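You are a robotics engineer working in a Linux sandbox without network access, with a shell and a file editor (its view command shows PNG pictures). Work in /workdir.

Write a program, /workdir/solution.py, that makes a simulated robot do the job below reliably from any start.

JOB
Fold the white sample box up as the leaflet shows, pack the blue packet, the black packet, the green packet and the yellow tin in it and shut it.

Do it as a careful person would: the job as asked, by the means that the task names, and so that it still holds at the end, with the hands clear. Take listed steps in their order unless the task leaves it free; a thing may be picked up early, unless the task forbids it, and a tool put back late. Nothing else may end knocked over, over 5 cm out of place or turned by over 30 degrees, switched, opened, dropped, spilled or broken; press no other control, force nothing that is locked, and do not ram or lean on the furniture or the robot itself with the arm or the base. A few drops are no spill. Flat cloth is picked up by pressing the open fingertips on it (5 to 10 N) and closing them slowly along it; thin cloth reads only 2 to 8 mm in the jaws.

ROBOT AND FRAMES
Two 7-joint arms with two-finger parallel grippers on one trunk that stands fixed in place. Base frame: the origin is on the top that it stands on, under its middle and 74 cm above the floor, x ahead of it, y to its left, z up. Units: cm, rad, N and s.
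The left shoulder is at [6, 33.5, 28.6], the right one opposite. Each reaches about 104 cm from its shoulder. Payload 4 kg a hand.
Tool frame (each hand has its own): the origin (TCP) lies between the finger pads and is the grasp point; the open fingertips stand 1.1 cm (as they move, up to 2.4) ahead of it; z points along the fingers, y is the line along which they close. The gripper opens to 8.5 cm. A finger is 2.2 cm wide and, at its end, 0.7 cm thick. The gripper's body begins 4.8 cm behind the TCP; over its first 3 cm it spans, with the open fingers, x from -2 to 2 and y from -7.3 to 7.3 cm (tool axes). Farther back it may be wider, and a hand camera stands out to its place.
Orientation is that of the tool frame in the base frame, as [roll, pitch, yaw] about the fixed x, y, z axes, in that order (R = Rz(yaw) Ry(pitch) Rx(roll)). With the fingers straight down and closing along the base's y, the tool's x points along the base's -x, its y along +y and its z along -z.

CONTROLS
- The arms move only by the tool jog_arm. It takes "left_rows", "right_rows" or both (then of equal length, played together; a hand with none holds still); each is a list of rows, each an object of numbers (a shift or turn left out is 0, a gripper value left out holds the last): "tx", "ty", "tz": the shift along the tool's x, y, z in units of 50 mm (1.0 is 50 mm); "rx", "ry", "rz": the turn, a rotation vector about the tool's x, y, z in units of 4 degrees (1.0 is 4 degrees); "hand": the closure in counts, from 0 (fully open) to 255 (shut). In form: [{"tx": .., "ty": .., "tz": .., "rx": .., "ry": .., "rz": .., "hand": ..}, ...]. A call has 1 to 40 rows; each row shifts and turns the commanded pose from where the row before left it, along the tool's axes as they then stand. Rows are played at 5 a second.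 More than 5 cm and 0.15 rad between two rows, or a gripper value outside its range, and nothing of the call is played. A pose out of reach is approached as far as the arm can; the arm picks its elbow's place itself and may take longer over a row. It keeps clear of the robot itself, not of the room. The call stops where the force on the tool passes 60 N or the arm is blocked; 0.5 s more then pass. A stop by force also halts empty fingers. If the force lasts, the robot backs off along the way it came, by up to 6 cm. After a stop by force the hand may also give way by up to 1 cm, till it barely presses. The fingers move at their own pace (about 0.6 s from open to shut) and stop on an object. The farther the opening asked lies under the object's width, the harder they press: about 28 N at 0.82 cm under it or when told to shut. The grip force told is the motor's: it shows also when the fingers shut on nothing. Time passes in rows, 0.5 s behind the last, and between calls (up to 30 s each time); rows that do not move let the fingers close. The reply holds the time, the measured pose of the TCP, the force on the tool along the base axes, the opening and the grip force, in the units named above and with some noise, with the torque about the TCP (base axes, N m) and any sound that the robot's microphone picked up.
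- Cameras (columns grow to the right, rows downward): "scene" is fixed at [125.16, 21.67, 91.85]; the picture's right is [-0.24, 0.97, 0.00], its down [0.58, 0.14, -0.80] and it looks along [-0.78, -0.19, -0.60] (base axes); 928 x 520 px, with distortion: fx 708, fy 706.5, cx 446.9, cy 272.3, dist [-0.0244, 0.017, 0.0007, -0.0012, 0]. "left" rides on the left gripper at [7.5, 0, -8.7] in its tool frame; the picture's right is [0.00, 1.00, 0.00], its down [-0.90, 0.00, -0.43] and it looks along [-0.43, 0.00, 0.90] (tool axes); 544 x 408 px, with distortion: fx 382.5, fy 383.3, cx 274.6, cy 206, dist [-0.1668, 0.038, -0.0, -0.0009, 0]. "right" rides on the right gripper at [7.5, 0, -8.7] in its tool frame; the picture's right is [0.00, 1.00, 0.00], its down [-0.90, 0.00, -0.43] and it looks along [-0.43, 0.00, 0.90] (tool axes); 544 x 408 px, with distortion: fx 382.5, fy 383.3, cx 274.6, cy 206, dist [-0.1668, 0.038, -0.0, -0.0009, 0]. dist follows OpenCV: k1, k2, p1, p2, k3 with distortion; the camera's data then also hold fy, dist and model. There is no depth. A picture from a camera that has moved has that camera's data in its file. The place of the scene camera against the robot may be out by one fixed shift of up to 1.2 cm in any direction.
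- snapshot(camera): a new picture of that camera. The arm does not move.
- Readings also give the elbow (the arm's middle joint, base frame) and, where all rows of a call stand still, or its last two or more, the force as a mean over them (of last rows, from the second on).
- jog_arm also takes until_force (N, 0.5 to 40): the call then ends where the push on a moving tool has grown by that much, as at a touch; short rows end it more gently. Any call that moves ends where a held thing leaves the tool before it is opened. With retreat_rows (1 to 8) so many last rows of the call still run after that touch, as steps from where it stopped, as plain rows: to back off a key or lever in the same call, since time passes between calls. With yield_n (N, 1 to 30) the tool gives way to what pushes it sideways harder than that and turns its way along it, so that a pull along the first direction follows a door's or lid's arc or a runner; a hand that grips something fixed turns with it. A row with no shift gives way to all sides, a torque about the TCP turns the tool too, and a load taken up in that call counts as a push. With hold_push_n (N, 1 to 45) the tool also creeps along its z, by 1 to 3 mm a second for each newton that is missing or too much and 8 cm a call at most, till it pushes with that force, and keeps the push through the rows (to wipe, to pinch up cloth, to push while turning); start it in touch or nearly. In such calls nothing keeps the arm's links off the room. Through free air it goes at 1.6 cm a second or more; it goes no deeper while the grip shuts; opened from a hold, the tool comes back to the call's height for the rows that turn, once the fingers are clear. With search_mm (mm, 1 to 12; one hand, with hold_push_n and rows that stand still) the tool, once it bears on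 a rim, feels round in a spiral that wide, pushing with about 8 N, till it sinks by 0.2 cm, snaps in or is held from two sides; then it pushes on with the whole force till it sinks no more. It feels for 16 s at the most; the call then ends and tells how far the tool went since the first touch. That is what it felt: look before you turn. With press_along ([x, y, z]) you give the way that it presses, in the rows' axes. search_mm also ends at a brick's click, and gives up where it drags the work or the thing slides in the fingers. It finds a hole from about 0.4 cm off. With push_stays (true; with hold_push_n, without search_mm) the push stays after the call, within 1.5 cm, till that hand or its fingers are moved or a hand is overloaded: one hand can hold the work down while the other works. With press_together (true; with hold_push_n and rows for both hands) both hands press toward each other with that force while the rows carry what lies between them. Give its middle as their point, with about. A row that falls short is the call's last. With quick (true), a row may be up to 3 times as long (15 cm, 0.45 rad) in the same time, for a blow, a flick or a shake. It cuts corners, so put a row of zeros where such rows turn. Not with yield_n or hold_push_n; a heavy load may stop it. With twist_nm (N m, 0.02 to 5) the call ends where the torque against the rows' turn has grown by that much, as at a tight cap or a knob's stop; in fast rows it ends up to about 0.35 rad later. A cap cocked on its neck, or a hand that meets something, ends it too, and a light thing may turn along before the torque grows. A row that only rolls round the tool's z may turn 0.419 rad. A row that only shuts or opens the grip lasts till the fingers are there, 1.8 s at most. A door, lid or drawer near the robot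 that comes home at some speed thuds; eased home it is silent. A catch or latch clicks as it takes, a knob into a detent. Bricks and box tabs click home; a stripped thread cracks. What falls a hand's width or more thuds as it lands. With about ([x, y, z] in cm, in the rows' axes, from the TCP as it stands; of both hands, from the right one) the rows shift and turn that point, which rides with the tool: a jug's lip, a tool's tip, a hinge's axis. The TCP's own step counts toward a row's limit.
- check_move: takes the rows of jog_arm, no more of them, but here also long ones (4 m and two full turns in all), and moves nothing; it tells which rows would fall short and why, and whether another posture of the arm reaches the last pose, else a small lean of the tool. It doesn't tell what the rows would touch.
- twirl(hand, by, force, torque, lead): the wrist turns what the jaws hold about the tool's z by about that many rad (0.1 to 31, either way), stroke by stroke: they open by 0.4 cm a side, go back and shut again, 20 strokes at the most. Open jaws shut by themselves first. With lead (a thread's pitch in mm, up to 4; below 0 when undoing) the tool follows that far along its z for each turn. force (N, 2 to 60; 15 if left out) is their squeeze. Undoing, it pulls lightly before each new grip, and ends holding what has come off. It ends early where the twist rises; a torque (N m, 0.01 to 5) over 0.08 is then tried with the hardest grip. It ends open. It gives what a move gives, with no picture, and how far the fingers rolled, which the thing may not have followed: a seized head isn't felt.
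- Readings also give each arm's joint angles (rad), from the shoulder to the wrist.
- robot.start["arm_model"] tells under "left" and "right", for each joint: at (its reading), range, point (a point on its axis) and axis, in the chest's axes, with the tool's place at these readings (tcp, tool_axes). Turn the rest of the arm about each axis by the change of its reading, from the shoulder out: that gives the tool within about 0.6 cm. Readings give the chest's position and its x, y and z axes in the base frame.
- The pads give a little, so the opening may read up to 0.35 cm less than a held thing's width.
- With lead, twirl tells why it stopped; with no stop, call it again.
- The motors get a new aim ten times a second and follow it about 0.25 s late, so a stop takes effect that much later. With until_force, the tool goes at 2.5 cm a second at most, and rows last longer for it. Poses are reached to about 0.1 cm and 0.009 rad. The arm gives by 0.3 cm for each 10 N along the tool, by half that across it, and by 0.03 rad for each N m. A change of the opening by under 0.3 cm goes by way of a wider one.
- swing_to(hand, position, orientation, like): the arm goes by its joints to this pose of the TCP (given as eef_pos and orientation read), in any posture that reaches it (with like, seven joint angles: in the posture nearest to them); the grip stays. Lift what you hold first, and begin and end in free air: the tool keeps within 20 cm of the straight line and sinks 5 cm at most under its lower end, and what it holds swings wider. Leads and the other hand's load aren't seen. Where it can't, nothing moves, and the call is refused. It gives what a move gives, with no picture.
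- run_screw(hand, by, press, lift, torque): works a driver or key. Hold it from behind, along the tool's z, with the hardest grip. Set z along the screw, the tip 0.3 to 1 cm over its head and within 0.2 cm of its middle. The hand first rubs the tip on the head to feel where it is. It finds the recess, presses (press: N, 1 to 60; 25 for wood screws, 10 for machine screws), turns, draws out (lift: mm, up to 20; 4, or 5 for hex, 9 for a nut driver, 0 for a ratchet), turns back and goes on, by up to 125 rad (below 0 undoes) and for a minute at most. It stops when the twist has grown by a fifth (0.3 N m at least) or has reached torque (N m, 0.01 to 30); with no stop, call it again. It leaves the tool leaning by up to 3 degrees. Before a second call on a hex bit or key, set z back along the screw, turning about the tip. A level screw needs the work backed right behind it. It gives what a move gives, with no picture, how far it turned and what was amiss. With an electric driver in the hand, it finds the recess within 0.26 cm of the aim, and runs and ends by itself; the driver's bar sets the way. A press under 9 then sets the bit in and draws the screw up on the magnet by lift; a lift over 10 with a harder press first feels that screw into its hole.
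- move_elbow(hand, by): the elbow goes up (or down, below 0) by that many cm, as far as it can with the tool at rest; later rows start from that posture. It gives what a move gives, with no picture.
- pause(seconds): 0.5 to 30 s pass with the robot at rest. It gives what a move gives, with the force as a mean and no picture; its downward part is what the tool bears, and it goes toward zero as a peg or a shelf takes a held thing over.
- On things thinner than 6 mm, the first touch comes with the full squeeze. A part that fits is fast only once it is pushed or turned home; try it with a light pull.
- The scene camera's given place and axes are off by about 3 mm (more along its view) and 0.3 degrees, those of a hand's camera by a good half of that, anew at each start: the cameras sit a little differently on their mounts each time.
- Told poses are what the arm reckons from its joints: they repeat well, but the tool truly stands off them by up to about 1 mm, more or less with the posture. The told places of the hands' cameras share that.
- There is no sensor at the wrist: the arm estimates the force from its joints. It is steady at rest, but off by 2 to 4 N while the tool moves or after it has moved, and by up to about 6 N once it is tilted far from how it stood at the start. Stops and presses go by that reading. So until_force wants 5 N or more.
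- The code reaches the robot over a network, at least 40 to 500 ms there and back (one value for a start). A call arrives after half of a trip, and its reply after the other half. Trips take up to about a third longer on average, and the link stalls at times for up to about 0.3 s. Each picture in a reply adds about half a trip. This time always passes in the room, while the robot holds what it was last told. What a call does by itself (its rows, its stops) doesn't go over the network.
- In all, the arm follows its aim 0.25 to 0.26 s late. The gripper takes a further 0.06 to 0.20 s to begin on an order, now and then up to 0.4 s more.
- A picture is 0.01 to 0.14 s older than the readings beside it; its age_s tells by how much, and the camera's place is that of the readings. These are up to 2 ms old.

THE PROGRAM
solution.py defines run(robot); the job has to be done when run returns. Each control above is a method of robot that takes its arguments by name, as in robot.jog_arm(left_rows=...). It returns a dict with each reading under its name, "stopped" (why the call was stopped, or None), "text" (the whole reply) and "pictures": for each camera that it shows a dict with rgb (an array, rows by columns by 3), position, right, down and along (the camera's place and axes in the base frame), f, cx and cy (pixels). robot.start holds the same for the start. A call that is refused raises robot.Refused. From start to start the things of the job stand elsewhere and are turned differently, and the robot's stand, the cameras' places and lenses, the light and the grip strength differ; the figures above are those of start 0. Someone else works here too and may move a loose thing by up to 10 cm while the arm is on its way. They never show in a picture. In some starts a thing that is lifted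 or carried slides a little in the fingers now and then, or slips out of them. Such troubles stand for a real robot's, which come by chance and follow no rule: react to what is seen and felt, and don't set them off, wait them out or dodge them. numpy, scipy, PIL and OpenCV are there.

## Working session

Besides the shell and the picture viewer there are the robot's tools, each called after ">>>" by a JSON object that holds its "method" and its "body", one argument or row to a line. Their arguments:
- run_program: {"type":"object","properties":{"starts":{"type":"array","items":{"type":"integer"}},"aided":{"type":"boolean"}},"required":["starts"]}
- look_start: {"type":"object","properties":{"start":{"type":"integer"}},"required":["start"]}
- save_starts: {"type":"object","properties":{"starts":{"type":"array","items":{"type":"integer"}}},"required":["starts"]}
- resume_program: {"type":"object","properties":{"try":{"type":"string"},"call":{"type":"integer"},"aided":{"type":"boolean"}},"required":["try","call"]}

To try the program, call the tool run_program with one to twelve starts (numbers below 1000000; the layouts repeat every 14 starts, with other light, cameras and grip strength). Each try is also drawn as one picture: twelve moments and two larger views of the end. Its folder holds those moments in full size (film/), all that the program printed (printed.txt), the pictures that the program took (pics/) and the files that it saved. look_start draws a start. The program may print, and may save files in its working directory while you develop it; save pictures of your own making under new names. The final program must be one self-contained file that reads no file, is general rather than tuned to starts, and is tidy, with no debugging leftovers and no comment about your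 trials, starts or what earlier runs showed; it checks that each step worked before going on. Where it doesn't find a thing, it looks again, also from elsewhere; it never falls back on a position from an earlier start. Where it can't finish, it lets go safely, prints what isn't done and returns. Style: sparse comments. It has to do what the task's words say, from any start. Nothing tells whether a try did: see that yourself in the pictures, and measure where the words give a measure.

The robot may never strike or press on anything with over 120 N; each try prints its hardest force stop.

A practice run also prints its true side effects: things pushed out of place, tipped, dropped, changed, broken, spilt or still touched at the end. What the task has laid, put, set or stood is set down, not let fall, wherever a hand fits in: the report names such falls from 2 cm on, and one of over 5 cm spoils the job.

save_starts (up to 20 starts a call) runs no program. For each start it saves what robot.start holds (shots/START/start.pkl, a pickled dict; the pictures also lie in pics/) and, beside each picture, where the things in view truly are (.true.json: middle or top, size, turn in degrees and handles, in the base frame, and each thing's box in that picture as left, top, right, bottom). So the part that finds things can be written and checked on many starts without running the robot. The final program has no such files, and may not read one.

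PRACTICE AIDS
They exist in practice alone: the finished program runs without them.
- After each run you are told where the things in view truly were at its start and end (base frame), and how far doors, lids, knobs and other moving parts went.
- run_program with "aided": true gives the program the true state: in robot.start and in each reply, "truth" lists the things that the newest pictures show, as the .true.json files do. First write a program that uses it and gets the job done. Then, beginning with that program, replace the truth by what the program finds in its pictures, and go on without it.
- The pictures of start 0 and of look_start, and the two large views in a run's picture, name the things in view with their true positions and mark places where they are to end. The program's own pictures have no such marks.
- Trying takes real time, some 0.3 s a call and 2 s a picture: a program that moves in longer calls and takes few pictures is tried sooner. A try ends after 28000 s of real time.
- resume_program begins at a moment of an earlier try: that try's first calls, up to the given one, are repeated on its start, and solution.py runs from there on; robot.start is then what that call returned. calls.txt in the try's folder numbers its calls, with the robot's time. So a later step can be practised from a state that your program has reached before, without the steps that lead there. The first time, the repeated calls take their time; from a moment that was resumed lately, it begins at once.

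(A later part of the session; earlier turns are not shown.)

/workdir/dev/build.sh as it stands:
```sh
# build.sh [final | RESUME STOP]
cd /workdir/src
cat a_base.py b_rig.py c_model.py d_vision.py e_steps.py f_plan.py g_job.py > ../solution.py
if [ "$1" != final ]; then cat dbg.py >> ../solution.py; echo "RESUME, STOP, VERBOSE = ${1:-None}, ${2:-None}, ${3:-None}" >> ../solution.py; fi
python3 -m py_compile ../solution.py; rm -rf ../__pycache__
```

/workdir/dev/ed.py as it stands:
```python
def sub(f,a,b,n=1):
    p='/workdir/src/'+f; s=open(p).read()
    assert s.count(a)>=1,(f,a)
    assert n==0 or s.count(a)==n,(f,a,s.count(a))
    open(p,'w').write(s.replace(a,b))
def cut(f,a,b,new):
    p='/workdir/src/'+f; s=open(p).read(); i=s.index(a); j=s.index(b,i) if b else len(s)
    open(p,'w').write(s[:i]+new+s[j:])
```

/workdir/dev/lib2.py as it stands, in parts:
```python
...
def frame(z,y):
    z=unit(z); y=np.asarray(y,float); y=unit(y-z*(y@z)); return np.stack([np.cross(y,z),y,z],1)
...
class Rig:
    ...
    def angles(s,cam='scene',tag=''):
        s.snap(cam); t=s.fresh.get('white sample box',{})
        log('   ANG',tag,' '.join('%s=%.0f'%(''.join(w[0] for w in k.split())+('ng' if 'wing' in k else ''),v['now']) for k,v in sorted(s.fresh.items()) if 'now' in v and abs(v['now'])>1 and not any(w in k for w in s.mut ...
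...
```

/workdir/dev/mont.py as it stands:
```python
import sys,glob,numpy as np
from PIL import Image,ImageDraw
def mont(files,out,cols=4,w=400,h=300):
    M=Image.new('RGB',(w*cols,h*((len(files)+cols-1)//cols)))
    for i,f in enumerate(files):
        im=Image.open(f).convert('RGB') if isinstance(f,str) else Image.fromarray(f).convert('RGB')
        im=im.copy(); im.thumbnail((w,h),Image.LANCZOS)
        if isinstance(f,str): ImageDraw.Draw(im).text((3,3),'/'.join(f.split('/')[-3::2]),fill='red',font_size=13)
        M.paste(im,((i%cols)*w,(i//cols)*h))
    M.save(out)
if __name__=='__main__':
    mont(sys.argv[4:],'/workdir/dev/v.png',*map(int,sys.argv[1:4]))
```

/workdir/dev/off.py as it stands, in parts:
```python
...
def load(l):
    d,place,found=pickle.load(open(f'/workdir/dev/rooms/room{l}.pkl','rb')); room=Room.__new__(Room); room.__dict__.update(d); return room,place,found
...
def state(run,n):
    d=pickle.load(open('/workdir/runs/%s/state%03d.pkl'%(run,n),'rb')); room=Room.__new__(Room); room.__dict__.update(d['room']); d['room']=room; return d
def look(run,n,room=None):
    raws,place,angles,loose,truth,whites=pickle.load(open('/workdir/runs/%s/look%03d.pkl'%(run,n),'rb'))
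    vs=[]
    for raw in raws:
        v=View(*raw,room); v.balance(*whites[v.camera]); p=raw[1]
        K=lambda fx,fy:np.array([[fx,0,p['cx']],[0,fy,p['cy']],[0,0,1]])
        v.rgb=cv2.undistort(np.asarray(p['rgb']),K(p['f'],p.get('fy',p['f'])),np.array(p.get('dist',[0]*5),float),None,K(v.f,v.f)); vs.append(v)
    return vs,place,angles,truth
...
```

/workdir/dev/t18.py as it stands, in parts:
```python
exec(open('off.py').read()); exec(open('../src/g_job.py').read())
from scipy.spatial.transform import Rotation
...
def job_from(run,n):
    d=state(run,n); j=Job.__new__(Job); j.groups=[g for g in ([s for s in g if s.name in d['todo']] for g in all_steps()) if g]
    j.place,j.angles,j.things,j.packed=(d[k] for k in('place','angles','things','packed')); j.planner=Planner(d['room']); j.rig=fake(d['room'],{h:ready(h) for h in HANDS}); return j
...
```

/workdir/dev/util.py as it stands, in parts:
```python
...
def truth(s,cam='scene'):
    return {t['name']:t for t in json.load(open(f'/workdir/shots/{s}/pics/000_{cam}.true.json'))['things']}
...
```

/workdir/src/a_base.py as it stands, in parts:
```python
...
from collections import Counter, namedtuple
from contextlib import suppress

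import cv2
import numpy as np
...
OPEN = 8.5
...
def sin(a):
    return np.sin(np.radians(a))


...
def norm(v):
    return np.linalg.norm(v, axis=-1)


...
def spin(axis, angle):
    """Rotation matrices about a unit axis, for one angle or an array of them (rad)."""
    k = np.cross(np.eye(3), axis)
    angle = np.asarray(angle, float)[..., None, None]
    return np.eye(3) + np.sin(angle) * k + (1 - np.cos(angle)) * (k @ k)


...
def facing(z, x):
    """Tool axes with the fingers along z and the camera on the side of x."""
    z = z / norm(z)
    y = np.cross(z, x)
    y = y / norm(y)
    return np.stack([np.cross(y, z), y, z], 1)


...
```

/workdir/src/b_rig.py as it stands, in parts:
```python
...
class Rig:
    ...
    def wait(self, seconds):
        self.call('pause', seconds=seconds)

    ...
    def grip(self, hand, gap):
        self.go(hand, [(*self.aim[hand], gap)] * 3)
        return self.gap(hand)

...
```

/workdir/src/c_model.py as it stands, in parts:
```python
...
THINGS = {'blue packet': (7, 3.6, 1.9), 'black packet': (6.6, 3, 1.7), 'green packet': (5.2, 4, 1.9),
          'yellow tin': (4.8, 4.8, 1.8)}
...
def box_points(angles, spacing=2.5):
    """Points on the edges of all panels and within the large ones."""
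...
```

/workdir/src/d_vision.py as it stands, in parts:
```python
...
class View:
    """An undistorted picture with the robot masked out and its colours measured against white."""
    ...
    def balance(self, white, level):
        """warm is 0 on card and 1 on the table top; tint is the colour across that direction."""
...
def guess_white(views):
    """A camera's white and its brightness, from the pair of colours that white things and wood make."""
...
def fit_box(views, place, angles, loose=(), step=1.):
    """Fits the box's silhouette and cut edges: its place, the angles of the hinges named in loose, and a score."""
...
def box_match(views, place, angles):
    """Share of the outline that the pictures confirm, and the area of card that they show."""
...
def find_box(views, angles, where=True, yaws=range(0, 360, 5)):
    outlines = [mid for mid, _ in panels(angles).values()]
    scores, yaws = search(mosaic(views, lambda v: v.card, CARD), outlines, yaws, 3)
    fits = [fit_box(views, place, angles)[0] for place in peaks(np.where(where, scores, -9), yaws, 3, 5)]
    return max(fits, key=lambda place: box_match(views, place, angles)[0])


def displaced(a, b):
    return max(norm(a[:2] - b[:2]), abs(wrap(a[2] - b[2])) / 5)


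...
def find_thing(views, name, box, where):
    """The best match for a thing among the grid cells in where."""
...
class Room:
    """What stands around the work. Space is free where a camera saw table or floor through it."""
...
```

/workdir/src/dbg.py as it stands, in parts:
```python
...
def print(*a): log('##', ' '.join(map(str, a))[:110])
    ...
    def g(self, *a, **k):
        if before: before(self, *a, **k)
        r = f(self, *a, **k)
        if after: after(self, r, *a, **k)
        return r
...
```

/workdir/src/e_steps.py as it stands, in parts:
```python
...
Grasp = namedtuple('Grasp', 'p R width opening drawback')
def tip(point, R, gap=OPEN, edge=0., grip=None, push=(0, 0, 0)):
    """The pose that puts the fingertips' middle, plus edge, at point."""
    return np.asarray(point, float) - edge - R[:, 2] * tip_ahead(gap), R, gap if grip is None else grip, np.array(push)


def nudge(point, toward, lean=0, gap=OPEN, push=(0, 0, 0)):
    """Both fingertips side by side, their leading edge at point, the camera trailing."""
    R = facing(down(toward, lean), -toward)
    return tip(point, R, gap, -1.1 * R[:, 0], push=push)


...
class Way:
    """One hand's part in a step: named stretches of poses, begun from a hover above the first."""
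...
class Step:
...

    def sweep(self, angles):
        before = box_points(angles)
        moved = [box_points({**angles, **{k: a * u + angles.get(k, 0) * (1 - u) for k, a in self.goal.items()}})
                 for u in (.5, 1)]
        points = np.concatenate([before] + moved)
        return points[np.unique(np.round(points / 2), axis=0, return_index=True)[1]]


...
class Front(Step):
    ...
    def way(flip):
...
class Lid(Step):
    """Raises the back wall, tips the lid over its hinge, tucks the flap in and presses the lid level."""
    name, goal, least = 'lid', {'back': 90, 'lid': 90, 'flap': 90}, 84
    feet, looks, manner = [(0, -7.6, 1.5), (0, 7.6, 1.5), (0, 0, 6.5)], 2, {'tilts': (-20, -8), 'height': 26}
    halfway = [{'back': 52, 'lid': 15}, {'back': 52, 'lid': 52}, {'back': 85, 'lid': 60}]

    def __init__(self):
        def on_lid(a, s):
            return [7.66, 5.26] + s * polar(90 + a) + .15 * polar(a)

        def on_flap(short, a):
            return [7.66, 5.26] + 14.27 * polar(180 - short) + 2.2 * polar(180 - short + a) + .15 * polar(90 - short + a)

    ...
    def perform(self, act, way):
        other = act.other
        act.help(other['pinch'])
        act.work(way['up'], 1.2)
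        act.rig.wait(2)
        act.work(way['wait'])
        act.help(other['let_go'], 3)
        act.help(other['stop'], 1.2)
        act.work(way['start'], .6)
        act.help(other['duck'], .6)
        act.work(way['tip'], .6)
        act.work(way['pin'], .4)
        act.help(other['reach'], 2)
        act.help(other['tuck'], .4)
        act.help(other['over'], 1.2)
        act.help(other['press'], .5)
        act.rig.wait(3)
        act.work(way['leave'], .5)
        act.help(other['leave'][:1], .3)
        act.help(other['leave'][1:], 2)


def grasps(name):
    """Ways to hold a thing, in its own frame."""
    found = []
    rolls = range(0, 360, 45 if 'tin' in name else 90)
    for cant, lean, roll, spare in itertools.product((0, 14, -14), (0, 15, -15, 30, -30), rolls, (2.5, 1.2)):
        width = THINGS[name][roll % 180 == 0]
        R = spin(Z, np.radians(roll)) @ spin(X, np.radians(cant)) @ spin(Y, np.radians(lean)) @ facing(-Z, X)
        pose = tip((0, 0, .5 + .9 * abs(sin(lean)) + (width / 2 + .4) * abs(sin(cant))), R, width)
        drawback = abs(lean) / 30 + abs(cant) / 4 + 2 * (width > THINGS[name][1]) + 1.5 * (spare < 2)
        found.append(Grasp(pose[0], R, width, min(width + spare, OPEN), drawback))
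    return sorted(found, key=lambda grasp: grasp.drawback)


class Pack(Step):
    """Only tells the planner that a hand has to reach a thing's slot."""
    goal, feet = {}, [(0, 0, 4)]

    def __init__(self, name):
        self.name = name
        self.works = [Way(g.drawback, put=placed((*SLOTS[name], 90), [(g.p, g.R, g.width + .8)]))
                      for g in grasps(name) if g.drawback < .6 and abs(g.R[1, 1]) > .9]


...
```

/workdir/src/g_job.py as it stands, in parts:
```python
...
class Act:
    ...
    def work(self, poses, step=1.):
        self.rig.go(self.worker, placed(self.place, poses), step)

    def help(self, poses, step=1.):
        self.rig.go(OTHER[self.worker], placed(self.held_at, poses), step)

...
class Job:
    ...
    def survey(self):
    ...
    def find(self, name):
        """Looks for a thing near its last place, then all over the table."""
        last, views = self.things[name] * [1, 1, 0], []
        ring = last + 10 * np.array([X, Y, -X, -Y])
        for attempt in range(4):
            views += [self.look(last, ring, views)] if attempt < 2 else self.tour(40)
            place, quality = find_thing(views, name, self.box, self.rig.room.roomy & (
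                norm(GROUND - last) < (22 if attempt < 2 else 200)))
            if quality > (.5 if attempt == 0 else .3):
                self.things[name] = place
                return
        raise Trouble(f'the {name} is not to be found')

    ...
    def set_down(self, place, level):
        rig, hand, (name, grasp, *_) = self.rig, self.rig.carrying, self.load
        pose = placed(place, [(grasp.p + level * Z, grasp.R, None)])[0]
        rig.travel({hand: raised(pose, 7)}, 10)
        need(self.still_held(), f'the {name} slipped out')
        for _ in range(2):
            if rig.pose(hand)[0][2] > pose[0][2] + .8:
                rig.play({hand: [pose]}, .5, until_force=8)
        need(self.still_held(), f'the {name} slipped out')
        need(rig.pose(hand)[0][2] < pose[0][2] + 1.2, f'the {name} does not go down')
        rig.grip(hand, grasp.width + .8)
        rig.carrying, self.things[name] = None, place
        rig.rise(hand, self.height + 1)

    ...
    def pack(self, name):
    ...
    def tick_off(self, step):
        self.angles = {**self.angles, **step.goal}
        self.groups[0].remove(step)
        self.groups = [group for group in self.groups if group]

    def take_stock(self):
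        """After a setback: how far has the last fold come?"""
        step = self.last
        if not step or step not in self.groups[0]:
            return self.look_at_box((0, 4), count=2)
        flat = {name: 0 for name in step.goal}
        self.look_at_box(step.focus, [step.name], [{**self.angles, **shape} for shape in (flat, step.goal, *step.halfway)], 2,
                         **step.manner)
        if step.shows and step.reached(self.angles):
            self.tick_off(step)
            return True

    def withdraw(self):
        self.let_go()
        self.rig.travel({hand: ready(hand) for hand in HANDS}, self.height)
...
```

View /workdir/dev/v.png

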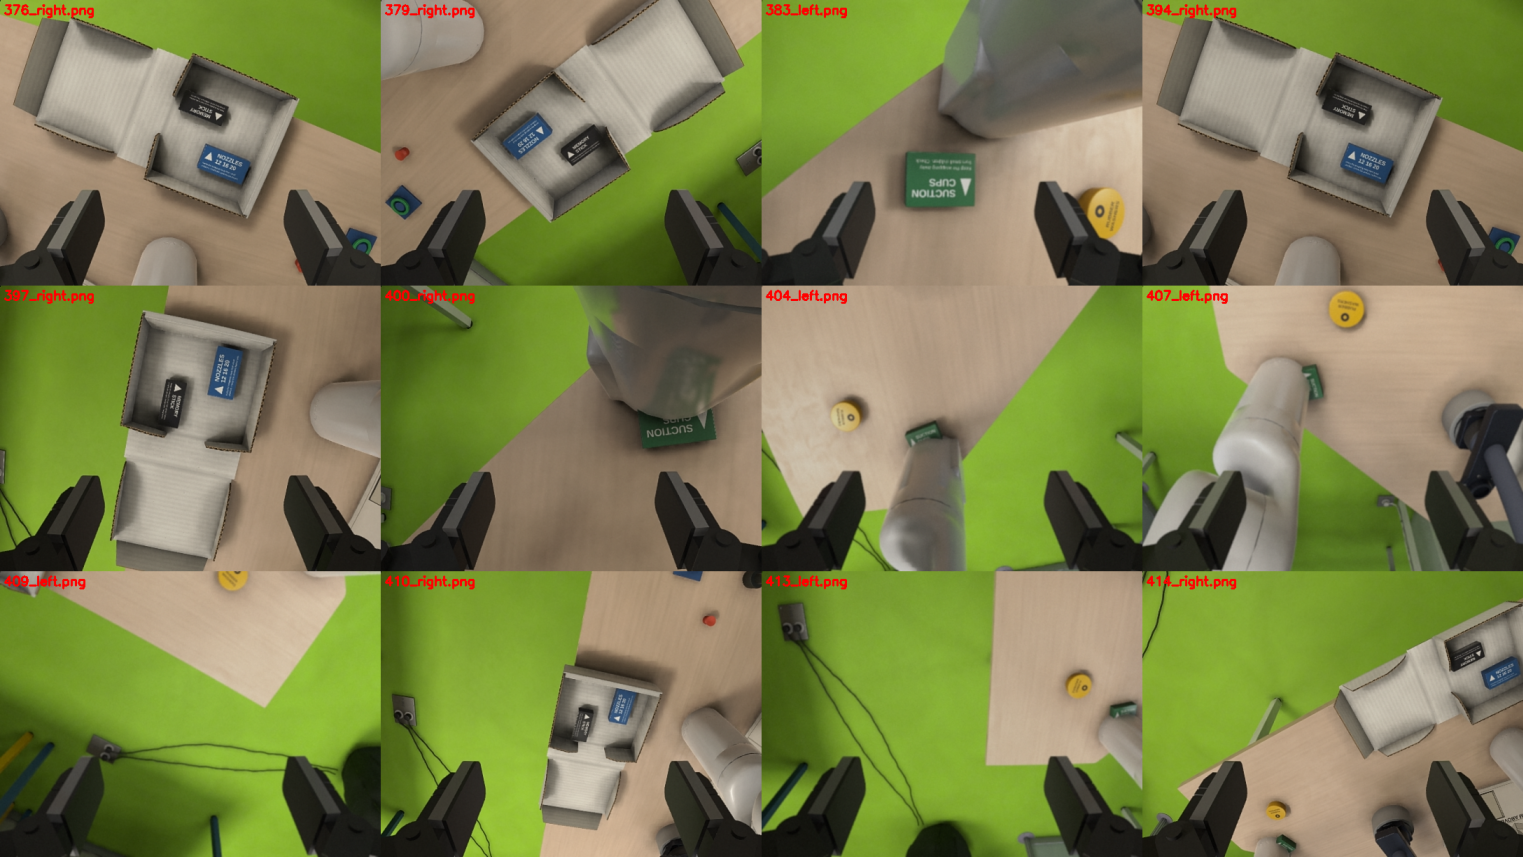

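```bash
cd /workdir/src; python3 - <<'E'
exec(open('../dev/ed.py').read())
cut('e_steps.py',"def grasps(name):","\n\nclass Pack",'''@cache
def grasps(name):
    """Ways to hold a thing, in its own frame. The jaws turn it straight if they come askew."""
    found = []
    for (cant, skew), lean, roll, spare in itertools.product(
            ((0, 0), (7, 0), (-7, 0), (0, 15), (0, -15)), range(-45, 46, 15), range(0, 360, 45 if 'tin' in name else 90),
            (2.5, 1.2)):
        width = THINGS[name][roll % 180 == 0]
        R = spin(Z, np.radians(roll + skew)) @ spin(X, np.radians(cant)) @ spin(Y, np.radians(lean)) @ facing(-Z, X)
        pose = tip((0, 0, .5 + .9 * abs(sin(lean)) + width / 2 * abs(sin(cant))), R, width)
        drawback = (abs(lean) / 30 + (abs(lean) > 30) + (lean > 30) + 2.7 * bool(cant or skew)
                    + 2 * (width > THINGS[name][1]) + 1.5 * (spare < 2))
        found.append(Grasp(pose[0], R, width, min(width + spare + abs(skew) / 25, OPEN), drawback))
    return sorted(found, key=lambda grasp: grasp.drawback)
''')
sub('a_base.py',"from contextlib import suppress\n","from contextlib import suppress\nfrom functools import cache\n")
sub('g_job.py',"        rig.grip(hand, grasp.width + .8)\n","        rig.grip(hand, max(grasp.width, self.load.gap) + .8)\n")
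sub('g_job.py',"if quality > (.5 if attempt == 0 else .3):","if quality > (.5, .3, .45, .45)[attempt]:")
E
python3 --version; cd ../dev; cat > t25.py <<'E'
exec(open('t18.py').read().split("if __name__")[0])
j=job_from('051_start11',305); name='green packet'
j.carry=lambda n,h,g,t,l=0: print(n,h,g.drawback,g.R[:,2],g.R[:,1],g.opening,t)
for src in ([1.5,24.2,6.],[1.15,24.55,186],[1.5,24.2,-10],[1.5,24.2,25],[3,24,50],[0,25,6]):
    j.things[name]=np.array(src,float); t=time.time()
    try: j.pack(name)
    except Trouble as e: print(e)
    print('%.1fs'%(time.time()-t))
import glob
for r in sorted(glob.glob('/workdir/runs/051_*/survey.pkl')+glob.glob('/workdir/runs/044_start4/survey.pkl')):
    raws,pl,th,wh=pickle.load(open(r,'rb')); vs=[View(*x) for x in raws[:14]]
    W={c:guess_white([v for v in vs if v.camera==c]) for c in ('left','right','scene')}
    for v in vs: v.balance(*W[v.camera])
    pl2=find_box(vs,{}); roomy=Room(vs,pl2,{}).roomy
    f={n:find_thing(vs,n,(pl2,{}),roomy) for n in THINGS}
    print(r.split('/')[3],'%.2f'%displaced(pl,pl2),'%.2f'%box_match(vs,pl2,{})[0],*['%s %.1f q%.2f'%(n[:3],norm(f[n][0][:2]-th[n][:2]),f[n][1]) for n in THINGS])
E
time python3 t25.py
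```

```text
Python 3.13.15
green packet right 2.5 [ 0.71  0.   -0.71] [ 0. -1.  0.] 6.5 [ 12.  12. 150.]
1.6s
green packet right 2.5 [-0.71  0.   -0.71] [0. 1. 0.] 6.5 [12. 12.  0.]
1.3s
green packet right 5.2 [ 0.68  0.18 -0.71] [ 0.26 -0.97  0.  ] 7.1 [ 12.  12. 150.]
2.0s
green packet right 2.5 [ 0.71  0.   -0.71] [ 0. -1.  0.] 6.5 [ 12.  12. 180.]
1.7s
green packet left 3.5 [ 0.71 -0.   -0.71] [0. 1. 0.] 6.5 [12. 12. 90.]
2.0s
green packet right 2.5 [ 0.71  0.   -0.71] [ 0. -1.  0.] 6.5 [ 12.  12. 150.]
1.9s
044_start4 0.07 0.89 blu 0.0 q0.92 bla 0.1 q0.74 gre 0.0 q0.72 yel 0.1 q0.64
051_start11 0.25 0.98 blu 0.0 q0.88 bla 0.0 q0.77 gre 0.0 q0.55 yel 0.0 q0.94
051_start112 0.09 0.94 blu 0.0 q0.92 bla 0.0 q0.73 gre 0.0 q0.75 yel 0.1 q0.81
051_start113 0.25 0.97 blu 0.0 q0.90 bla 0.0 q0.61 gre 0.0 q0.76 yel 0.0 q0.94
051_start116 0.19 0.92 blu 0.0 q0.93 bla 0.0 q0.78 gre 0.0 q0.74 yel 0.0 q0.88
051_start117 0.12 0.90 blu 0.0 q0.76 bla 0.0 q0.74 gre 0.0 q0.64 yel 0.0 q0.73
051_start12 0.36 0.91 blu 0.0 q0.89 bla 0.0 q0.75 gre 0.0 q0.81 yel 0.0 q0.89
051_start120 0.22 0.98 blu 0.0 q0.90 bla 0.0 q0.79 gre 0.0 q0.83 yel 0.0 q0.94
051_start122 0.17 0.96 blu 0.0 q0.87 bla 0.0 q0.70 gre 0.0 q0.80 yel 0.0 q0.92
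051_start123 0.18 0.97 blu 0.0 q0.92 bla 0.0 q0.81 gre 0.0 q0.57 yel 0.0 q0.93
051_start124 0.13 0.95 blu 0.0 q0.90 bla 0.0 q0.76 gre 0.0 q0.82 yel 0.0 q0.92
real	3m21.144s
user	3m19.454s
sys	0m1.283s
```

```bash
cd /workdir/dev; cat > t26.py <<'E'
exec(open('off.py').read())
import glob,os
for d in sorted(glob.glob('/workdir/runs/04[3-9]_*')+glob.glob('/workdir/runs/051_*')):
    run=d.split('/')[-1]; fs=sorted(glob.glob(d+'/look*.pkl')); st=sorted(glob.glob(d+'/state*.pkl'))
    if not fs or not st: continue
    n=int(fs[-1][-7:-4])
    if 'lid' not in pickle.load(open(fs[-1],'rb'))[3]: continue
    room=state(run,int(st[-1][-7:-4]))['room']; vs,place,angles,truth=look(run,n,room)
    out=[]
    for lid in (90,86,82,76):
        p,a,s=fit_box(vs,place,{**angles,'back':90,'lid':lid,'flap':90}); out.append(s)
    print(run,len(vs),'true',[round(truth[k]['now']) for k in('back wall','lid') if k in truth],np.round(np.array(out)-out[0],1))
E
time python3 t26.py
```

```text
043_start0 2 true [89, 92] [  0.   -7.4 -21.7 -57. ]
043_start1 2 true [88, 94] [  0.   -2.9  -8.9 -27. ]
043_start3 2 true [90, 91] [  0.   -4.8 -24.9 -57.6]
043_start6 2 true [90, 91] [  0.   -7.8 -29.9 -64. ]
043_start8 2 true [88, 92] [  0.   -5.3 -22.7 -64.1]
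044_start4 2 true [89, 91] [  0.   -4.4 -18.5 -49.1]
044_start5 2 true [89, 91] [  0.   -4.  -13.4 -27.9]
048_start4 2 true [89, 91] [  0.   -6.1 -22.5 -54.6]
049_start10 2 true [88, 93] [  0.   -6.6 -25.9 -62.8]
049_start13 2 true [90, 91] [  0.   -6.1 -26.9 -59.7]
049_start7 2 true [90, 91] [  0.   -7.4 -28.8 -60.4]
049_start9 2 true [88, 93] [  0.   -6.3 -29.  -59.7]
051_start112 3 true [87, 86] [  0.   10.4  22.8 -19.7]
051_start120 2 true [89, 92] [  0.   -7.3 -31.4 -74.4]
051_start122 2 true [89, 91] [  0.   -2.3 -17.4 -45.7]
051_start124 2 true [89, 92] [  0.   -6.1 -19.6 -49.4]
real	0m17.542s
user	0m16.585s
sys	0m0.394s
```

```bash
cd /workdir/src; python3 - <<'E'
exec(open('../dev/ed.py').read())
sub('e_steps.py',"'flap': 90}, 84\n","'flap': 90}, 85\n")
sub('e_steps.py',"halfway = [{'back': 52, 'lid': 15}, {'back': 52, 'lid': 52}, {'back': 85, 'lid': 60}]",
  "halfway = [{'back': back, 'lid': lid, 'flap': flap}\n               for back, lid, flap in ((52, 15, 58), (52, 52, 58), (85, 60, 58), (90, 82, 90))]")
sub('e_steps.py',"""        act.help(other['leave'][1:], 2)

""","""        act.help(other['leave'][1:], 2)

    def remedy(self, angles):
        return Shut() if angles.get('lid', 0) > 72 and angles.get('back', 0) > 80 else Lid()


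class Shut(Lid):
    \"\"\"Presses home a lid that is tucked in but stands proud.\"\"\"

    def __init__(self):
        self.works = [Way(hover=4, press=[nudge((0, -4, 8), toward), nudge((0, -4, 5.4), toward, push=-8 * Z)],
                          leave=[nudge((0, -4, z), toward) for z in (6.2, 8)]) for toward in (Y, -Y)]

    def sweep(self, angles):
        return box_points(angles)

    def perform(self, act, way):
        act.work(way['press'], .4)
        act.rig.wait(4)
        act.work(way['leave'], .3)

""")
sub('e_steps.py',"""    def sweep(self, angles):
        before = box_points(angles)""","""    def remedy(self, angles):
        return self

    def sweep(self, angles):
        before = box_points(angles)""")
sub('g_job.py',"""            self.tick_off(step)
            return True

    def withdraw""","""            self.tick_off(step)
            return True
        self.last = self.groups[0][self.groups[0].index(step)] = step.remedy(self.angles)

    def withdraw""")
sub('e_steps.py',"return Shut() if angles.get('lid', 0) > 72 and angles.get('back', 0) > 80 else Lid()",
 "kind = Shut if angles.get('lid', 0) > 72 and angles.get('back', 0) > 80 else Lid\n        return self if type(self) is kind else kind()")
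E
sh ../dev/build.sh; grep -n "def take_stock" -A16 g_job.py; free -m
```

```text
416:    def take_stock(self):
417-        """After a setback: how far has the last fold come?"""
418-        step = self.last
419-        if not step or step not in self.groups[0]:
420-            return self.look_at_box((0, 4), count=2)
421-        flat = {name: 0 for name in step.goal}
422-        self.look_at_box(step.focus, [step.name], [{**self.angles, **shape} for shape in (flat, step.goal, *step.halfway)], 2,
423-                         **step.manner)
424-        if step.shows and step.reached(self.angles):
425-            self.tick_off(step)
426-            return True
427-        self.last = self.groups[0][self.groups[0].index(step)] = step.remedy(self.angles)
428-
429-    def withdraw(self):
430-        self.let_go()
431-        self.rig.travel({hand: ready(hand) for hand in HANDS}, self.height)
432-
               total        used        free      shared  buff/cache   available
Mem:            3984         356        3290          13         568        3628
Swap:              0           0           0
```

>>> {"method": "run_program", "body": {
  "starts": [140,141,144,145,148,150,151,152],
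  "aided": true
}}

```text
start 140: the program ran to its end; ended at 1223 s after 443 calls; force stops 0; side effects: none; picture: runs/058_start140/film.png
truly, at the start (base frame, cm): white sample box middle [17.6, -13.6, 0.2], turned 115.0 degrees; blue packet middle [28.2, 15.9, 1.0], turned -103.0 degrees; white sample box inside top [17.4, -13.7, 0.3], turned 115.0 degrees; black packet middle [39.5, 23.5, 0.9], turned 2.0 degrees; green packet middle [36.0, 2.6, 1.0], turned 130.0 degrees; yellow tin middle [47.4, 7.4, 0.9], turned -61.0 degrees; white sample box left front ear middle [31.6, -19.5, 0.2], turned to -0.0 degrees (shut 90.0, open 0.0); white sample box inner wall middle [32.1, -6.9, 0.2], turned to -0.0 degrees (shut 90.0, open 0.0); white sample box wall top middle [29.5, -8.1, 0.2], turned to -0.0 degrees (shut 90.0, open 0.0); white sample box front wall middle [26.9, -9.3, 0.2], turned to -0.0 degrees (shut 90.0, open 0.0); white sample box left side middle [22.3, -23.8, 0.2], turned to 0.0 degrees (shut 90.0, open 0.0); white sample box right front ear middle [22.2, 0.9, 0.2], turned to -0.0 degrees (shut 90.0, open 0.0)
truly, at the end (base frame, cm): white sample box middle [42.6, 7.0, 0.2], turned 172.0 degrees; white sample box wall top middle [43.6, 14.2, 5.3], turned to 76.6 degrees (shut 90.0, open 0.0); white sample box front wall middle [43.7, 14.6, 2.7], turned to 89.6 degrees (shut 90.0, open 0.0); white sample box inner wall middle [43.6, 13.9, 2.9], turned to 102.4 degrees (shut 90.0, open 0.0); white sample box lid flap middle [43.5, 13.5, 2.9], turned to 89.3 degrees (shut 90.0, open 0.0)
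truly, parts that move: white sample box left front ear turns from 90 (shut) to 0 (open) degrees: -0 at the start, -27.4 to 152.3 on the way, 89.6 at the end; white sample box inner wall turns from 90 (shut) to 0 (open) degrees: -0 at the start, -0 to 121.7 on the way, 102.4 at the end; white sample box wall top turns from 90 (shut) to 0 (open) degrees: -0 at the start, -0 to 80.7 on the way, 76.6 at the end; white sample box front wall turns from 90 (shut) to 0 (open) degrees: -0 at the start, -0.1 to 91 on the way, 89.6 at the end; white sample box left side turns from 90 (shut) to 0 (open) degrees: 0 at the start, 0 to 146.1 on the way, 89.3 at the end; white sample box right front ear turns from 90 (shut) to 0 (open) degrees: -0 at the start, -27.9 to 153.1 on the way, 89.6 at the end; white sample box left back ear turns from 90 (shut) to 0 (open) degrees: 0 at the start, -27.3 to 154.3 on the way, 89.6 at the end; white sample box right side turns from 90 (shut) to 0 (open) degrees: -0 at the start, -0 to 146.7 on the way, 89.3 at the end

start 141: the program ran to its end; ended at 1117 s after 404 calls; force stops 0; side effects: kit box left dust is still touched; kit cups is still touched; picture: runs/058_start141/film.png
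truly, at the start (base frame, cm): white sample box middle [17.0, -4.1, 0.2], turned -160.0 degrees; blue packet middle [24.3, 20.4, 1.0], turned 63.0 degrees; white sample box inside top [17.1, -4.2, 0.3], turned -160.0 degrees; black packet middle [17.2, 39.5, 0.9], turned 168.0 degrees; green packet middle [8.2, 20.2, 1.0], turned -164.0 degrees; yellow tin middle [17.1, 29.1, 0.9], turned 103.0 degrees; white sample box left side middle [27.5, -0.2, 0.2], turned to -0.0 degrees (shut 90.0, open 0.0); white sample box left front ear middle [23.9, 9.4, 0.2], turned to -0.0 degrees (shut 90.0, open 0.0); white sample box left back ear middle [31.1, -9.7, 0.2], turned to 0.0 degrees (shut 90.0, open 0.0); white sample box front wall middle [13.5, 5.5, 0.2], turned to -0.0 degrees (shut 90.0, open 0.0); white sample box wall top middle [12.4, 8.2, 0.2], turned to -0.0 degrees (shut 90.0, open 0.0); white sample box back wall middle [20.6, -13.7, 0.2], turned to -0.0 degrees (shut 90.0, open 0.0); white sample box left lid wing middle [33.6, -19.5, 0.2], turned to -0.0 degrees (shut 90.0, open 0.0); white sample box inner wall middle [11.4, 10.9, 0.2], turned to -0.0 degrees (shut 90.0, open 0.0)
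truly, at the end (base frame, cm): white sample box middle [27.9, -40.9, 0.2], turned 36.0 degrees; blue packet middle [25.7, -44.0, 1.3], turned 131.0 degrees; white sample box inside top [27.8, -40.7, 0.3], turned 36.0 degrees; black packet middle [29.0, -35.3, 1.2], turned 126.0 degrees; green packet middle [10.0, 27.9, 2.2], turned -143.0 degrees; yellow tin middle [17.1, 29.1, 0.9], turned 103.0 degrees
truly, parts that move: white sample box left side turns from 90 (shut) to 0 (open) degrees: -0 at the start, -0 to 146.9 on the way, 91.5 at the end; white sample box left front ear turns from 90 (shut) to 0 (open) degrees: -0 at the start, -27.9 to 153.6 on the way, 89.6 at the end; white sample box left back ear turns from 90 (shut) to 0 (open) degrees: 0 at the start, -27.9 to 172 on the way, 141.1 at the end; white sample box front wall turns from 90 (shut) to 0 (open) degrees: -0 at the start, -0.1 to 90.8 on the way, 89.5 at the end; white sample box wall top turns from 90 (shut) to 0 (open) degrees: -0 at the start, -0.9 to 80.1 on the way, 79.9 at the end; white sample box back wall turns from 90 (shut) to 0 (open) degrees: -0 at the start, -0.3 to 3.3 on the way, 0 at the end; white sample box left lid wing turns from 90 (shut) to 0 (open) degrees: -0 at the start, -0 to 167.4 on the way, 99.2 at the end; white sample box inner wall turns from 90 (shut) to 0 (open) degrees: -0 at the start, -0.1 to 121.6 on the way, 99.2 at the end

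start 144: the program ran to its end; ended at 1436 s after 497 calls; force stops 0; side effects: none; picture: runs/058_start144/film.png
truly, at the start (base frame, cm): white sample box middle [23.4, -28.4, 0.2], turned 43.0 degrees; blue packet middle [43.9, -49.1, 1.0], turned -65.0 degrees; white sample box inside top [23.3, -28.2, 0.3], turned 43.0 degrees; black packet middle [36.5, -51.3, 0.9], turned -43.0 degrees; green packet middle [45.0, -19.1, 1.0], turned 74.0 degrees; yellow tin middle [25.6, -57.4, 0.9], turned 0.0 degrees; white sample box right front ear middle [38.6, -28.1, 0.2], turned to -0.0 degrees (shut 90.0, open 0.0); white sample box inner wall middle [34.4, -40.0, 0.2], turned to -0.0 degrees (shut 90.0, open 0.0); white sample box wall top middle [32.4, -37.9, 0.2], turned to -0.0 degrees (shut 90.0, open 0.0); white sample box front wall middle [30.4, -35.8, 0.2], turned to -0.0 degrees (shut 90.0, open 0.0); white sample box right side middle [31.6, -20.7, 0.2], turned to -0.0 degrees (shut 90.0, open 0.0); leaflet middle [27.0, 8.3, 13.3], turned -55.0 degrees; white sample box left front ear middle [22.3, -43.5, 0.2], turned to -0.0 degrees (shut 90.0, open 0.0); white sample box right back ear middle [24.5, -13.3, 0.2], turned to 0.0 degrees (shut 90.0, open 0.0); white sample box left side middle [15.3, -36.1, 0.2], turned to 0.0 degrees (shut 90.0, open 0.0); white sample box back wall middle [16.4, -20.9, 0.2], turned to -0.0 degrees (shut 90.0, open 0.0)
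truly, at the end (base frame, cm): white sample box middle [31.5, -28.0, 0.2], turned -135.0 degrees; white sample box lid middle [32.0, -28.5, 5.2], turned to 92.3 degrees (shut 90.0, open 0.0); white sample box back wall middle [37.0, -33.5, 2.7], turned to 88.4 degrees (shut 90.0, open 0.0); white sample box right lid wing middle [26.1, -34.0, 3.2], turned to 92.8 degrees (shut 90.0, open 0.0); white sample box right side middle [25.4, -34.2, 2.7], turned to 89.3 degrees (shut 90.0, open 0.0); white sample box left lid wing middle [37.5, -22.6, 3.2], turned to 93.6 degrees (shut 90.0, open 0.0); white sample box wall top middle [26.4, -22.8, 5.3], turned to 79.9 degrees (shut 90.0, open 0.0); white sample box left side middle [37.7, -21.9, 2.7], turned to 89.3 degrees (shut 90.0, open 0.0); white sample box lid flap middle [26.9, -23.4, 3.0], turned to 87.6 degrees (shut 90.0, open 0.0); white sample box inner wall middle [26.6, -23.1, 2.9], turned to 99.1 degrees (shut 90.0, open 0.0); white sample box front wall middle [26.1, -22.6, 2.7], turned to 89.5 degrees (shut 90.0, open 0.0)
truly, parts that move: white sample box right front ear turns from 90 (shut) to 0 (open) degrees: -0 at the start, -26.4 to 153.3 on the way, 89.6 at the end; white sample box inner wall turns from 90 (shut) to 0 (open) degrees: -0 at the start, -0 to 121.2 on the way, 99.1 at the end; white sample box wall top turns from 90 (shut) to 0 (open) degrees: -0 at the start, -0.9 to 83.5 on the way, 79.9 at the end; white sample box front wall turns from 90 (shut) to 0 (open) degrees: -0 at the start, -0.4 to 90.7 on the way, 89.5 at the end; white sample box right side turns from 90 (shut) to 0 (open) degrees: -0 at the start, -0 to 145.8 on the way, 89.3 at the end; white sample box left front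 ear turns from 90 (shut) to 0 (open) degrees: -0 at the start, -37.2 to 152.8 on the way, 89.6 at the end; white sample box right back ear turns from 90 (shut) to 0 (open) degrees: 0 at the start, -26.3 to 156.6 on the way, 89.5 at the end; white sample box left side turns from 90 (shut) to 0 (open) degrees: 0 at the start, 0 to 149.1 on the way, 89.3 at the end

start 145: the program ran to its end; ended at 1484 s after 513 calls; force stops 0; side effects: none; picture: runs/058_start145/film.png
truly, at the start (base frame, cm): white sample box middle [13.4, -16.3, 0.2], turned 33.0 degrees; blue packet middle [28.7, -50.5, 1.0], turned 32.0 degrees; white sample box inside top [13.4, -16.1, 0.3], turned 33.0 degrees; black packet middle [31.7, -34.6, 0.9], turned -74.0 degrees; green packet middle [39.3, -39.4, 1.0], turned -49.0 degrees; leaflet middle [26.2, 8.4, 13.3], turned -49.0 degrees; white sample box right front ear middle [28.4, -18.8, 0.2], turned to -0.0 degrees (shut 90.0, open 0.0); white sample box right side middle [22.9, -10.2, 0.2], turned to -0.0 degrees (shut 90.0, open 0.0); white sample box inner wall middle [22.1, -29.6, 0.2], turned to -0.0 degrees (shut 90.0, open 0.0); white sample box wall top middle [20.6, -27.3, 0.2], turned to -0.0 degrees (shut 90.0, open 0.0); white sample box front wall middle [19.0, -24.8, 0.2], turned to -0.0 degrees (shut 90.0, open 0.0); white sample box right lid wing middle [11.0, 6.3, 0.2], turned to 0.0 degrees (shut 90.0, open 0.0); white sample box back wall middle [7.9, -7.7, 0.2], turned to -0.0 degrees (shut 90.0, open 0.0)
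truly, at the end (base frame, cm): white sample box middle [33.9, -27.5, 0.2], turned -128.0 degrees; blue packet middle [34.2, -23.4, 1.3], turned -38.0 degrees; white sample box inside top [34.1, -27.6, 0.3], turned -128.0 degrees; white sample box lid middle [34.5, -27.9, 5.2], turned to 92.8 degrees (shut 90.0, open 0.0); white sample box right back ear middle [36.2, -36.6, 2.7], turned to 89.5 degrees (shut 90.0, open 0.0); white sample box back wall middle [40.1, -32.2, 2.7], turned to 87.9 degrees (shut 90.0, open 0.0); white sample box right lid wing middle [29.3, -34.2, 3.2], turned to 91.4 degrees (shut 90.0, open 0.0); white sample box right side middle [28.6, -34.3, 2.7], turned to 89.4 degrees (shut 90.0, open 0.0); white sample box left back ear middle [43.3, -27.4, 2.7], turned to 89.5 degrees (shut 90.0, open 0.0); white sample box wall top middle [28.1, -23.0, 5.3], turned to 82.9 degrees (shut 90.0, open 0.0); white sample box left lid wing middle [39.2, -21.3, 3.2], turned to 93.5 degrees (shut 90.0, open 0.0); white sample box left side middle [39.3, -20.6, 2.7], turned to 89.4 degrees (shut 90.0, open 0.0); white sample box lid flap middle [28.8, -23.5, 3.0], turned to 87.0 degrees (shut 90.0, open 0.0); white sample box inner wall middle [28.4, -23.2, 2.8], turned to 96.2 degrees (shut 90.0, open 0.0); white sample box front wall middle [27.9, -22.8, 2.7], turned to 89.5 degrees (shut 90.0, open 0.0)
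truly, parts that move: white sample box right front ear turns from 90 (shut) to 0 (open) degrees: -0 at the start, -31 to 155.8 on the way, 89.6 at the end; white sample box right side turns from 90 (shut) to 0 (open) degrees: -0 at the start, -0 to 147.6 on the way, 89.4 at the end; white sample box inner wall turns from 90 (shut) to 0 (open) degrees: -0 at the start, -0 to 101.6 on the way, 96.2 at the end; white sample box wall top turns from 90 (shut) to 0 (open) degrees: -0 at the start, -0.9 to 86.2 on the way, 82.9 at the end; white sample box front wall turns from 90 (shut) to 0 (open) degrees: -0 at the start, -0.5 to 90.6 on the way, 89.5 at the end; white sample box right lid wing turns from 90 (shut) to 0 (open) degrees: 0 at the start, 0 to 168.7 on the way, 91.4 at the end; white sample box back wall turns from 90 (shut) to 0 (open) degrees: -0 at the start, -0.4 to 90.5 on the way, 87.9 at the end; white sample box right back ear turns from 90 (shut) to 0 (open) degrees: 0 at the start, -30.9 to 155.1 on the way, 89.5 at the end

start 148: the program ran to its end; ended at 1475 s after 462 calls; force stops 0; side effects: none; picture: runs/058_start148/film.png
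truly, at the start (base frame, cm): white sample box middle [23.9, 0.4, 0.2], turned 161.0 degrees; blue packet middle [46.9, 22.1, 1.0], turned -132.0 degrees; white sample box inside top [23.8, 0.2, 0.3], turned 161.0 degrees; black packet middle [39.3, 15.0, 0.9], turned 98.0 degrees; green packet middle [23.9, 27.3, 1.0], turned -176.0 degrees; yellow tin middle [41.2, 29.8, 0.9], turned 13.0 degrees; white sample box left side middle [34.5, -3.3, 0.2], turned to 0.0 degrees (shut 90.0, open 0.0); white sample box left front ear middle [37.8, 6.4, 0.2], turned to -0.0 degrees (shut 90.0, open 0.0); white sample box front wall middle [27.2, 10.1, 0.2], turned to -0.0 degrees (shut 90.0, open 0.0); white sample box left back ear middle [31.1, -12.9, 0.2], turned to 0.0 degrees (shut 90.0, open 0.0); white sample box wall top middle [28.1, 12.8, 0.2], turned to -0.0 degrees (shut 90.0, open 0.0); white sample box inner wall middle [29.1, 15.5, 0.2], turned to -0.0 degrees (shut 90.0, open 0.0); white sample box back wall middle [20.5, -9.3, 0.2], turned to -0.0 degrees (shut 90.0, open 0.0); white sample box left lid wing middle [26.9, -22.1, 0.2], turned to 0.0 degrees (shut 90.0, open 0.0); white sample box right side middle [13.3, 4.1, 0.2], turned to -0.0 degrees (shut 90.0, open 0.0); white sample box right front ear middle [16.6, 13.7, 0.2], turned to -0.0 degrees (shut 90.0, open 0.0)
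truly, at the end (base frame, cm): white sample box middle [36.1, 12.9, 0.2], turned -59.0 degrees; blue packet middle [32.8, 14.5, 1.3], turned -149.0 degrees; white sample box inside top [36.3, 13.0, 0.3], turned -59.0 degrees; black packet middle [40.4, 11.7, 1.2], turned 31.0 degrees; green packet middle [34.8, 8.8, 1.3], turned -149.0 degrees; yellow tin middle [14.3, 26.1, 0.9], turned 54.0 degrees; white sample box left lid wing middle [49.3, 30.2, 2.1], turned to 94.5 degrees (shut 90.0, open 0.0); white sample box left back ear middle [39.5, 21.8, 2.8], turned to 85.6 degrees (shut 90.0, open 0.0); white sample box left side middle [31.6, 20.3, 2.7], turned to 88.9 degrees (shut 90.0, open 0.0); white sample box lid flap middle [60.1, 27.3, 2.0], turned to 63.6 degrees (shut 90.0, open 0.0); white sample box lid middle [53.2, 23.2, 0.2], turned to -0.0 degrees (shut 90.0, open 0.0); white sample box back wall middle [44.9, 18.2, 0.2], turned to 0.0 degrees (shut 90.0, open 0.0)
truly, parts that move: white sample box left side turns from 90 (shut) to 0 (open) degrees: 0 at the start, 0 to 145.9 on the way, 88.9 at the end; white sample box left front ear turns from 90 (shut) to 0 (open) degrees: -0 at the start, -26.6 to 154.3 on the way, 89.6 at the end; white sample box front wall turns from 90 (shut) to 0 (open) degrees: -0 at the start, -0.4 to 90.6 on the way, 89.5 at the end; white sample box left back ear turns from 90 (shut) to 0 (open) degrees: 0 at the start, -26.6 to 155 on the way, 85.6 at the end; white sample box wall top turns from 90 (shut) to 0 (open) degrees: -0 at the start, -1 to 84.8 on the way, 84.6 at the end; white sample box inner wall turns from 90 (shut) to 0 (open) degrees: -0 at the start, -0 to 121.5 on the way, 94.5 at the end; white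 sample box back wall turns from 90 (shut) to 0 (open) degrees: -0 at the start, -0.5 to 1.3 on the way, 0 at the end; white sample box left lid wing turns from 90 (shut) to 0 (open) degrees: 0 at the start, 0 to 168.6 on the way, 94.5 at the end

start 150: the program ran to its end; ended at 1197 s after 437 calls; force stops 0; side effects: none; picture: runs/058_start150/film.png
truly, at the start (base frame, cm): white sample box middle [12.2, -15.3, 0.2], turned 145.0 degrees; blue packet middle [39.7, 2.4, 1.0], turned 106.0 degrees; black packet middle [4.1, 10.5, 0.9], turned -104.0 degrees; green packet middle [32.0, 9.2, 1.0], turned 93.0 degrees; yellow tin middle [26.0, 16.2, 0.9], turned 25.0 degrees; white sample box left front ear middle [27.2, -13.4, 0.2], turned to -0.0 degrees (shut 90.0, open 0.0); white sample box left side middle [21.3, -21.8, 0.2], turned to 0.0 degrees (shut 90.0, open 0.0); white sample box inner wall middle [21.4, -2.3, 0.2], turned to -0.0 degrees (shut 90.0, open 0.0); white sample box wall top middle [19.7, -4.6, 0.2], turned to -0.0 degrees (shut 90.0, open 0.0); white sample box front wall middle [18.1, -6.9, 0.2], turned to -0.0 degrees (shut 90.0, open 0.0); white sample box left back ear middle [15.4, -30.1, 0.2], turned to 0.0 degrees (shut 90.0, open 0.0)
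truly, at the end (base frame, cm): white sample box middle [37.1, 1.6, 0.2], turned -5.0 degrees
truly, parts that move: white sample box left front ear turns from 90 (shut) to 0 (open) degrees: -0 at the start, -27.2 to 155 on the way, 89.6 at the end; white sample box left side turns from 90 (shut) to 0 (open) degrees: 0 at the start, -0.1 to 146.1 on the way, 89.3 at the end; white sample box inner wall turns from 90 (shut) to 0 (open) degrees: -0 at the start, -0 to 119 on the way, 101.2 at the end; white sample box wall top turns from 90 (shut) to 0 (open) degrees: -0 at the start, -0 to 82.3 on the way, 77.8 at the end; white sample box front wall turns from 90 (shut) to 0 (open) degrees: -0 at the start, -0.1 to 90.6 on the way, 89.6 at the end; white sample box left back ear turns from 90 (shut) to 0 (open) degrees: 0 at the start, -27.2 to 154.6 on the way, 89.6 at the end; white sample box back wall turns from 90 (shut) to 0 (open) degrees: -0 at the start, -0.3 to 90.5 on the way, 89.3 at the end; white sample box right side turns from 90 (shut) to 0 (open) degrees: -0 at the start, -0 to 146.9 on the way, 89.3 at the end

start 151: the program ran to its end; ended at 967 s after 350 calls; force stops 0; side effects: none; picture: runs/058_start151/film.png
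truly, at the start (base frame, cm): white sample box middle [19.9, -7.7, 0.2], turned -161.0 degrees; blue packet middle [28.6, 16.1, 1.0], turned 104.0 degrees; white sample box inside top [19.9, -7.9, 0.3], turned -161.0 degrees; black packet middle [27.9, 28.1, 0.9], turned -35.0 degrees; green packet middle [1.5, 24.2, 1.0], turned -175.0 degrees; yellow tin middle [17.9, 22.7, 0.9], turned 78.0 degrees; white sample box left side middle [30.5, -4.1, 0.2], turned to 0.0 degrees (shut 90.0, open 0.0); white sample box left front ear middle [27.2, 5.6, 0.2], turned to -0.0 degrees (shut 90.0, open 0.0); white sample box left back ear middle [33.8, -13.8, 0.2], turned to 0.0 degrees (shut 90.0, open 0.0); white sample box front wall middle [16.6, 2.0, 0.2], turned to -0.0 degrees (shut 90.0, open 0.0); white sample box wall top middle [15.7, 4.7, 0.2], turned to -0.0 degrees (shut 90.0, open 0.0); white sample box back wall middle [23.2, -17.4, 0.2], turned to -0.0 degrees (shut 90.0, open 0.0); white sample box inner wall middle [14.8, 7.4, 0.2], turned to -0.0 degrees (shut 90.0, open 0.0); white sample box left lid wing middle [36.0, -23.6, 0.2], turned to 0.0 degrees (shut 90.0, open 0.0); white sample box lid middle [26.3, -26.6, 0.2], turned to -0.0 degrees (shut 90.0, open 0.0); white sample box right side middle [9.3, -11.3, 0.2], turned to -0.0 degrees (shut 90.0, open 0.0)
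truly, at the end (base frame, cm): white sample box middle [13.9, -19.4, 0.2], turned -33.0 degrees; blue packet middle [9.9, -19.3, 1.3], turned 57.0 degrees; white sample box inside top [14.0, -19.2, 0.3], turned -33.0 degrees; black packet middle [18.5, -18.6, 1.2], turned -122.0 degrees; yellow tin middle [17.9, 22.7, 0.9], turned 78.0 degrees; white sample box right side middle [21.2, -24.1, 2.7], turned to 88.7 degrees (shut 90.0, open 0.0)
truly, parts that move: white sample box left side turns from 90 (shut) to 0 (open) degrees: 0 at the start, 0 to 147.6 on the way, 88.8 at the end; white sample box left front ear turns from 90 (shut) to 0 (open) degrees: -0 at the start, -30.8 to 150 on the way, 89.6 at the end; white sample box left back ear turns from 90 (shut) to 0 (open) degrees: 0 at the start, -30.8 to 152.2 on the way, 83.5 at the end; white sample box front wall turns from 90 (shut) to 0 (open) degrees: -0 at the start, -0.1 to 90.8 on the way, 89.5 at the end; white sample box wall top turns from 90 (shut) to 0 (open) degrees: -0 at the start, -2.8 to 79.4 on the way, 79.1 at the end; white sample box back wall turns from 90 (shut) to 0 (open) degrees: -0 at the start, -0.5 to 3.7 on the way, 0 at the end; white sample box inner wall turns from 90 (shut) to 0 (open) degrees: -0 at the start, -0.1 to 122.6 on the way, 100 at the end; white sample box left lid wing turns from 90 (shut) to 0 (open) degrees: 0 at the start, 0 to 168 on the way, 94.3 at the end

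start 152: the program ran to its end; ended at 1647 s after 574 calls; force stops 0; side effects: none; picture: runs/058_start152/film.png
truly, at the start (base frame, cm): white sample box middle [10.7, -12.7, 0.2], turned 142.0 degrees; blue packet middle [33.4, -12.9, 1.0], turned -136.0 degrees; white sample box inside top [10.6, -12.8, 0.3], turned 142.0 degrees; black packet middle [12.2, 11.3, 0.9], turned -162.0 degrees; green packet middle [26.6, 7.0, 1.0], turned -69.0 degrees; yellow tin middle [35.1, -2.1, 0.9], turned 135.0 degrees; white sample box inner wall middle [20.5, -0.1, 0.2], turned to -0.0 degrees (shut 90.0, open 0.0); white sample box left front ear middle [25.9, -11.4, 0.2], turned to -0.0 degrees (shut 90.0, open 0.0); white sample box wall top middle [18.8, -2.3, 0.2], turned to -0.0 degrees (shut 90.0, open 0.0); white sample box left side middle [19.6, -19.5, 0.2], turned to 0.0 degrees (shut 90.0, open 0.0); white sample box front wall middle [17.0, -4.6, 0.2], turned to -0.0 degrees (shut 90.0, open 0.0); white sample box left back ear middle [13.3, -27.6, 0.2], turned to 0.0 degrees (shut 90.0, open 0.0); white sample box right front ear middle [8.2, 2.3, 0.2], turned to -0.0 degrees (shut 90.0, open 0.0)
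truly, at the end (base frame, cm): white sample box middle [37.6, 0.6, 0.2], turned -177.0 degrees
truly, parts that move: white sample box inner wall turns from 90 (shut) to 0 (open) degrees: -0 at the start, -0 to 121.8 on the way, 101.2 at the end; white sample box left front ear turns from 90 (shut) to 0 (open) degrees: -0 at the start, -27.9 to 154.6 on the way, 89.6 at the end; white sample box wall top turns from 90 (shut) to 0 (open) degrees: -0 at the start, -0 to 82.3 on the way, 77.8 at the end; white sample box left side turns from 90 (shut) to 0 (open) degrees: 0 at the start, 0 to 146.8 on the way, 89.4 at the end; white sample box front wall turns from 90 (shut) to 0 (open) degrees: -0 at the start, -0.1 to 90.8 on the way, 89.6 at the end; white sample box left back ear turns from 90 (shut) to 0 (open) degrees: 0 at the start, -27.9 to 152 on the way, 89.6 at the end; white sample box right front ear turns from 90 (shut) to 0 (open) degrees: -0 at the start, -27.9 to 158 on the way, 89.6 at the end; white sample box back wall turns from 90 (shut) to 0 (open) degrees: -0 at the start, -0.3 to 90.5 on the way, 87.6 at the end
```

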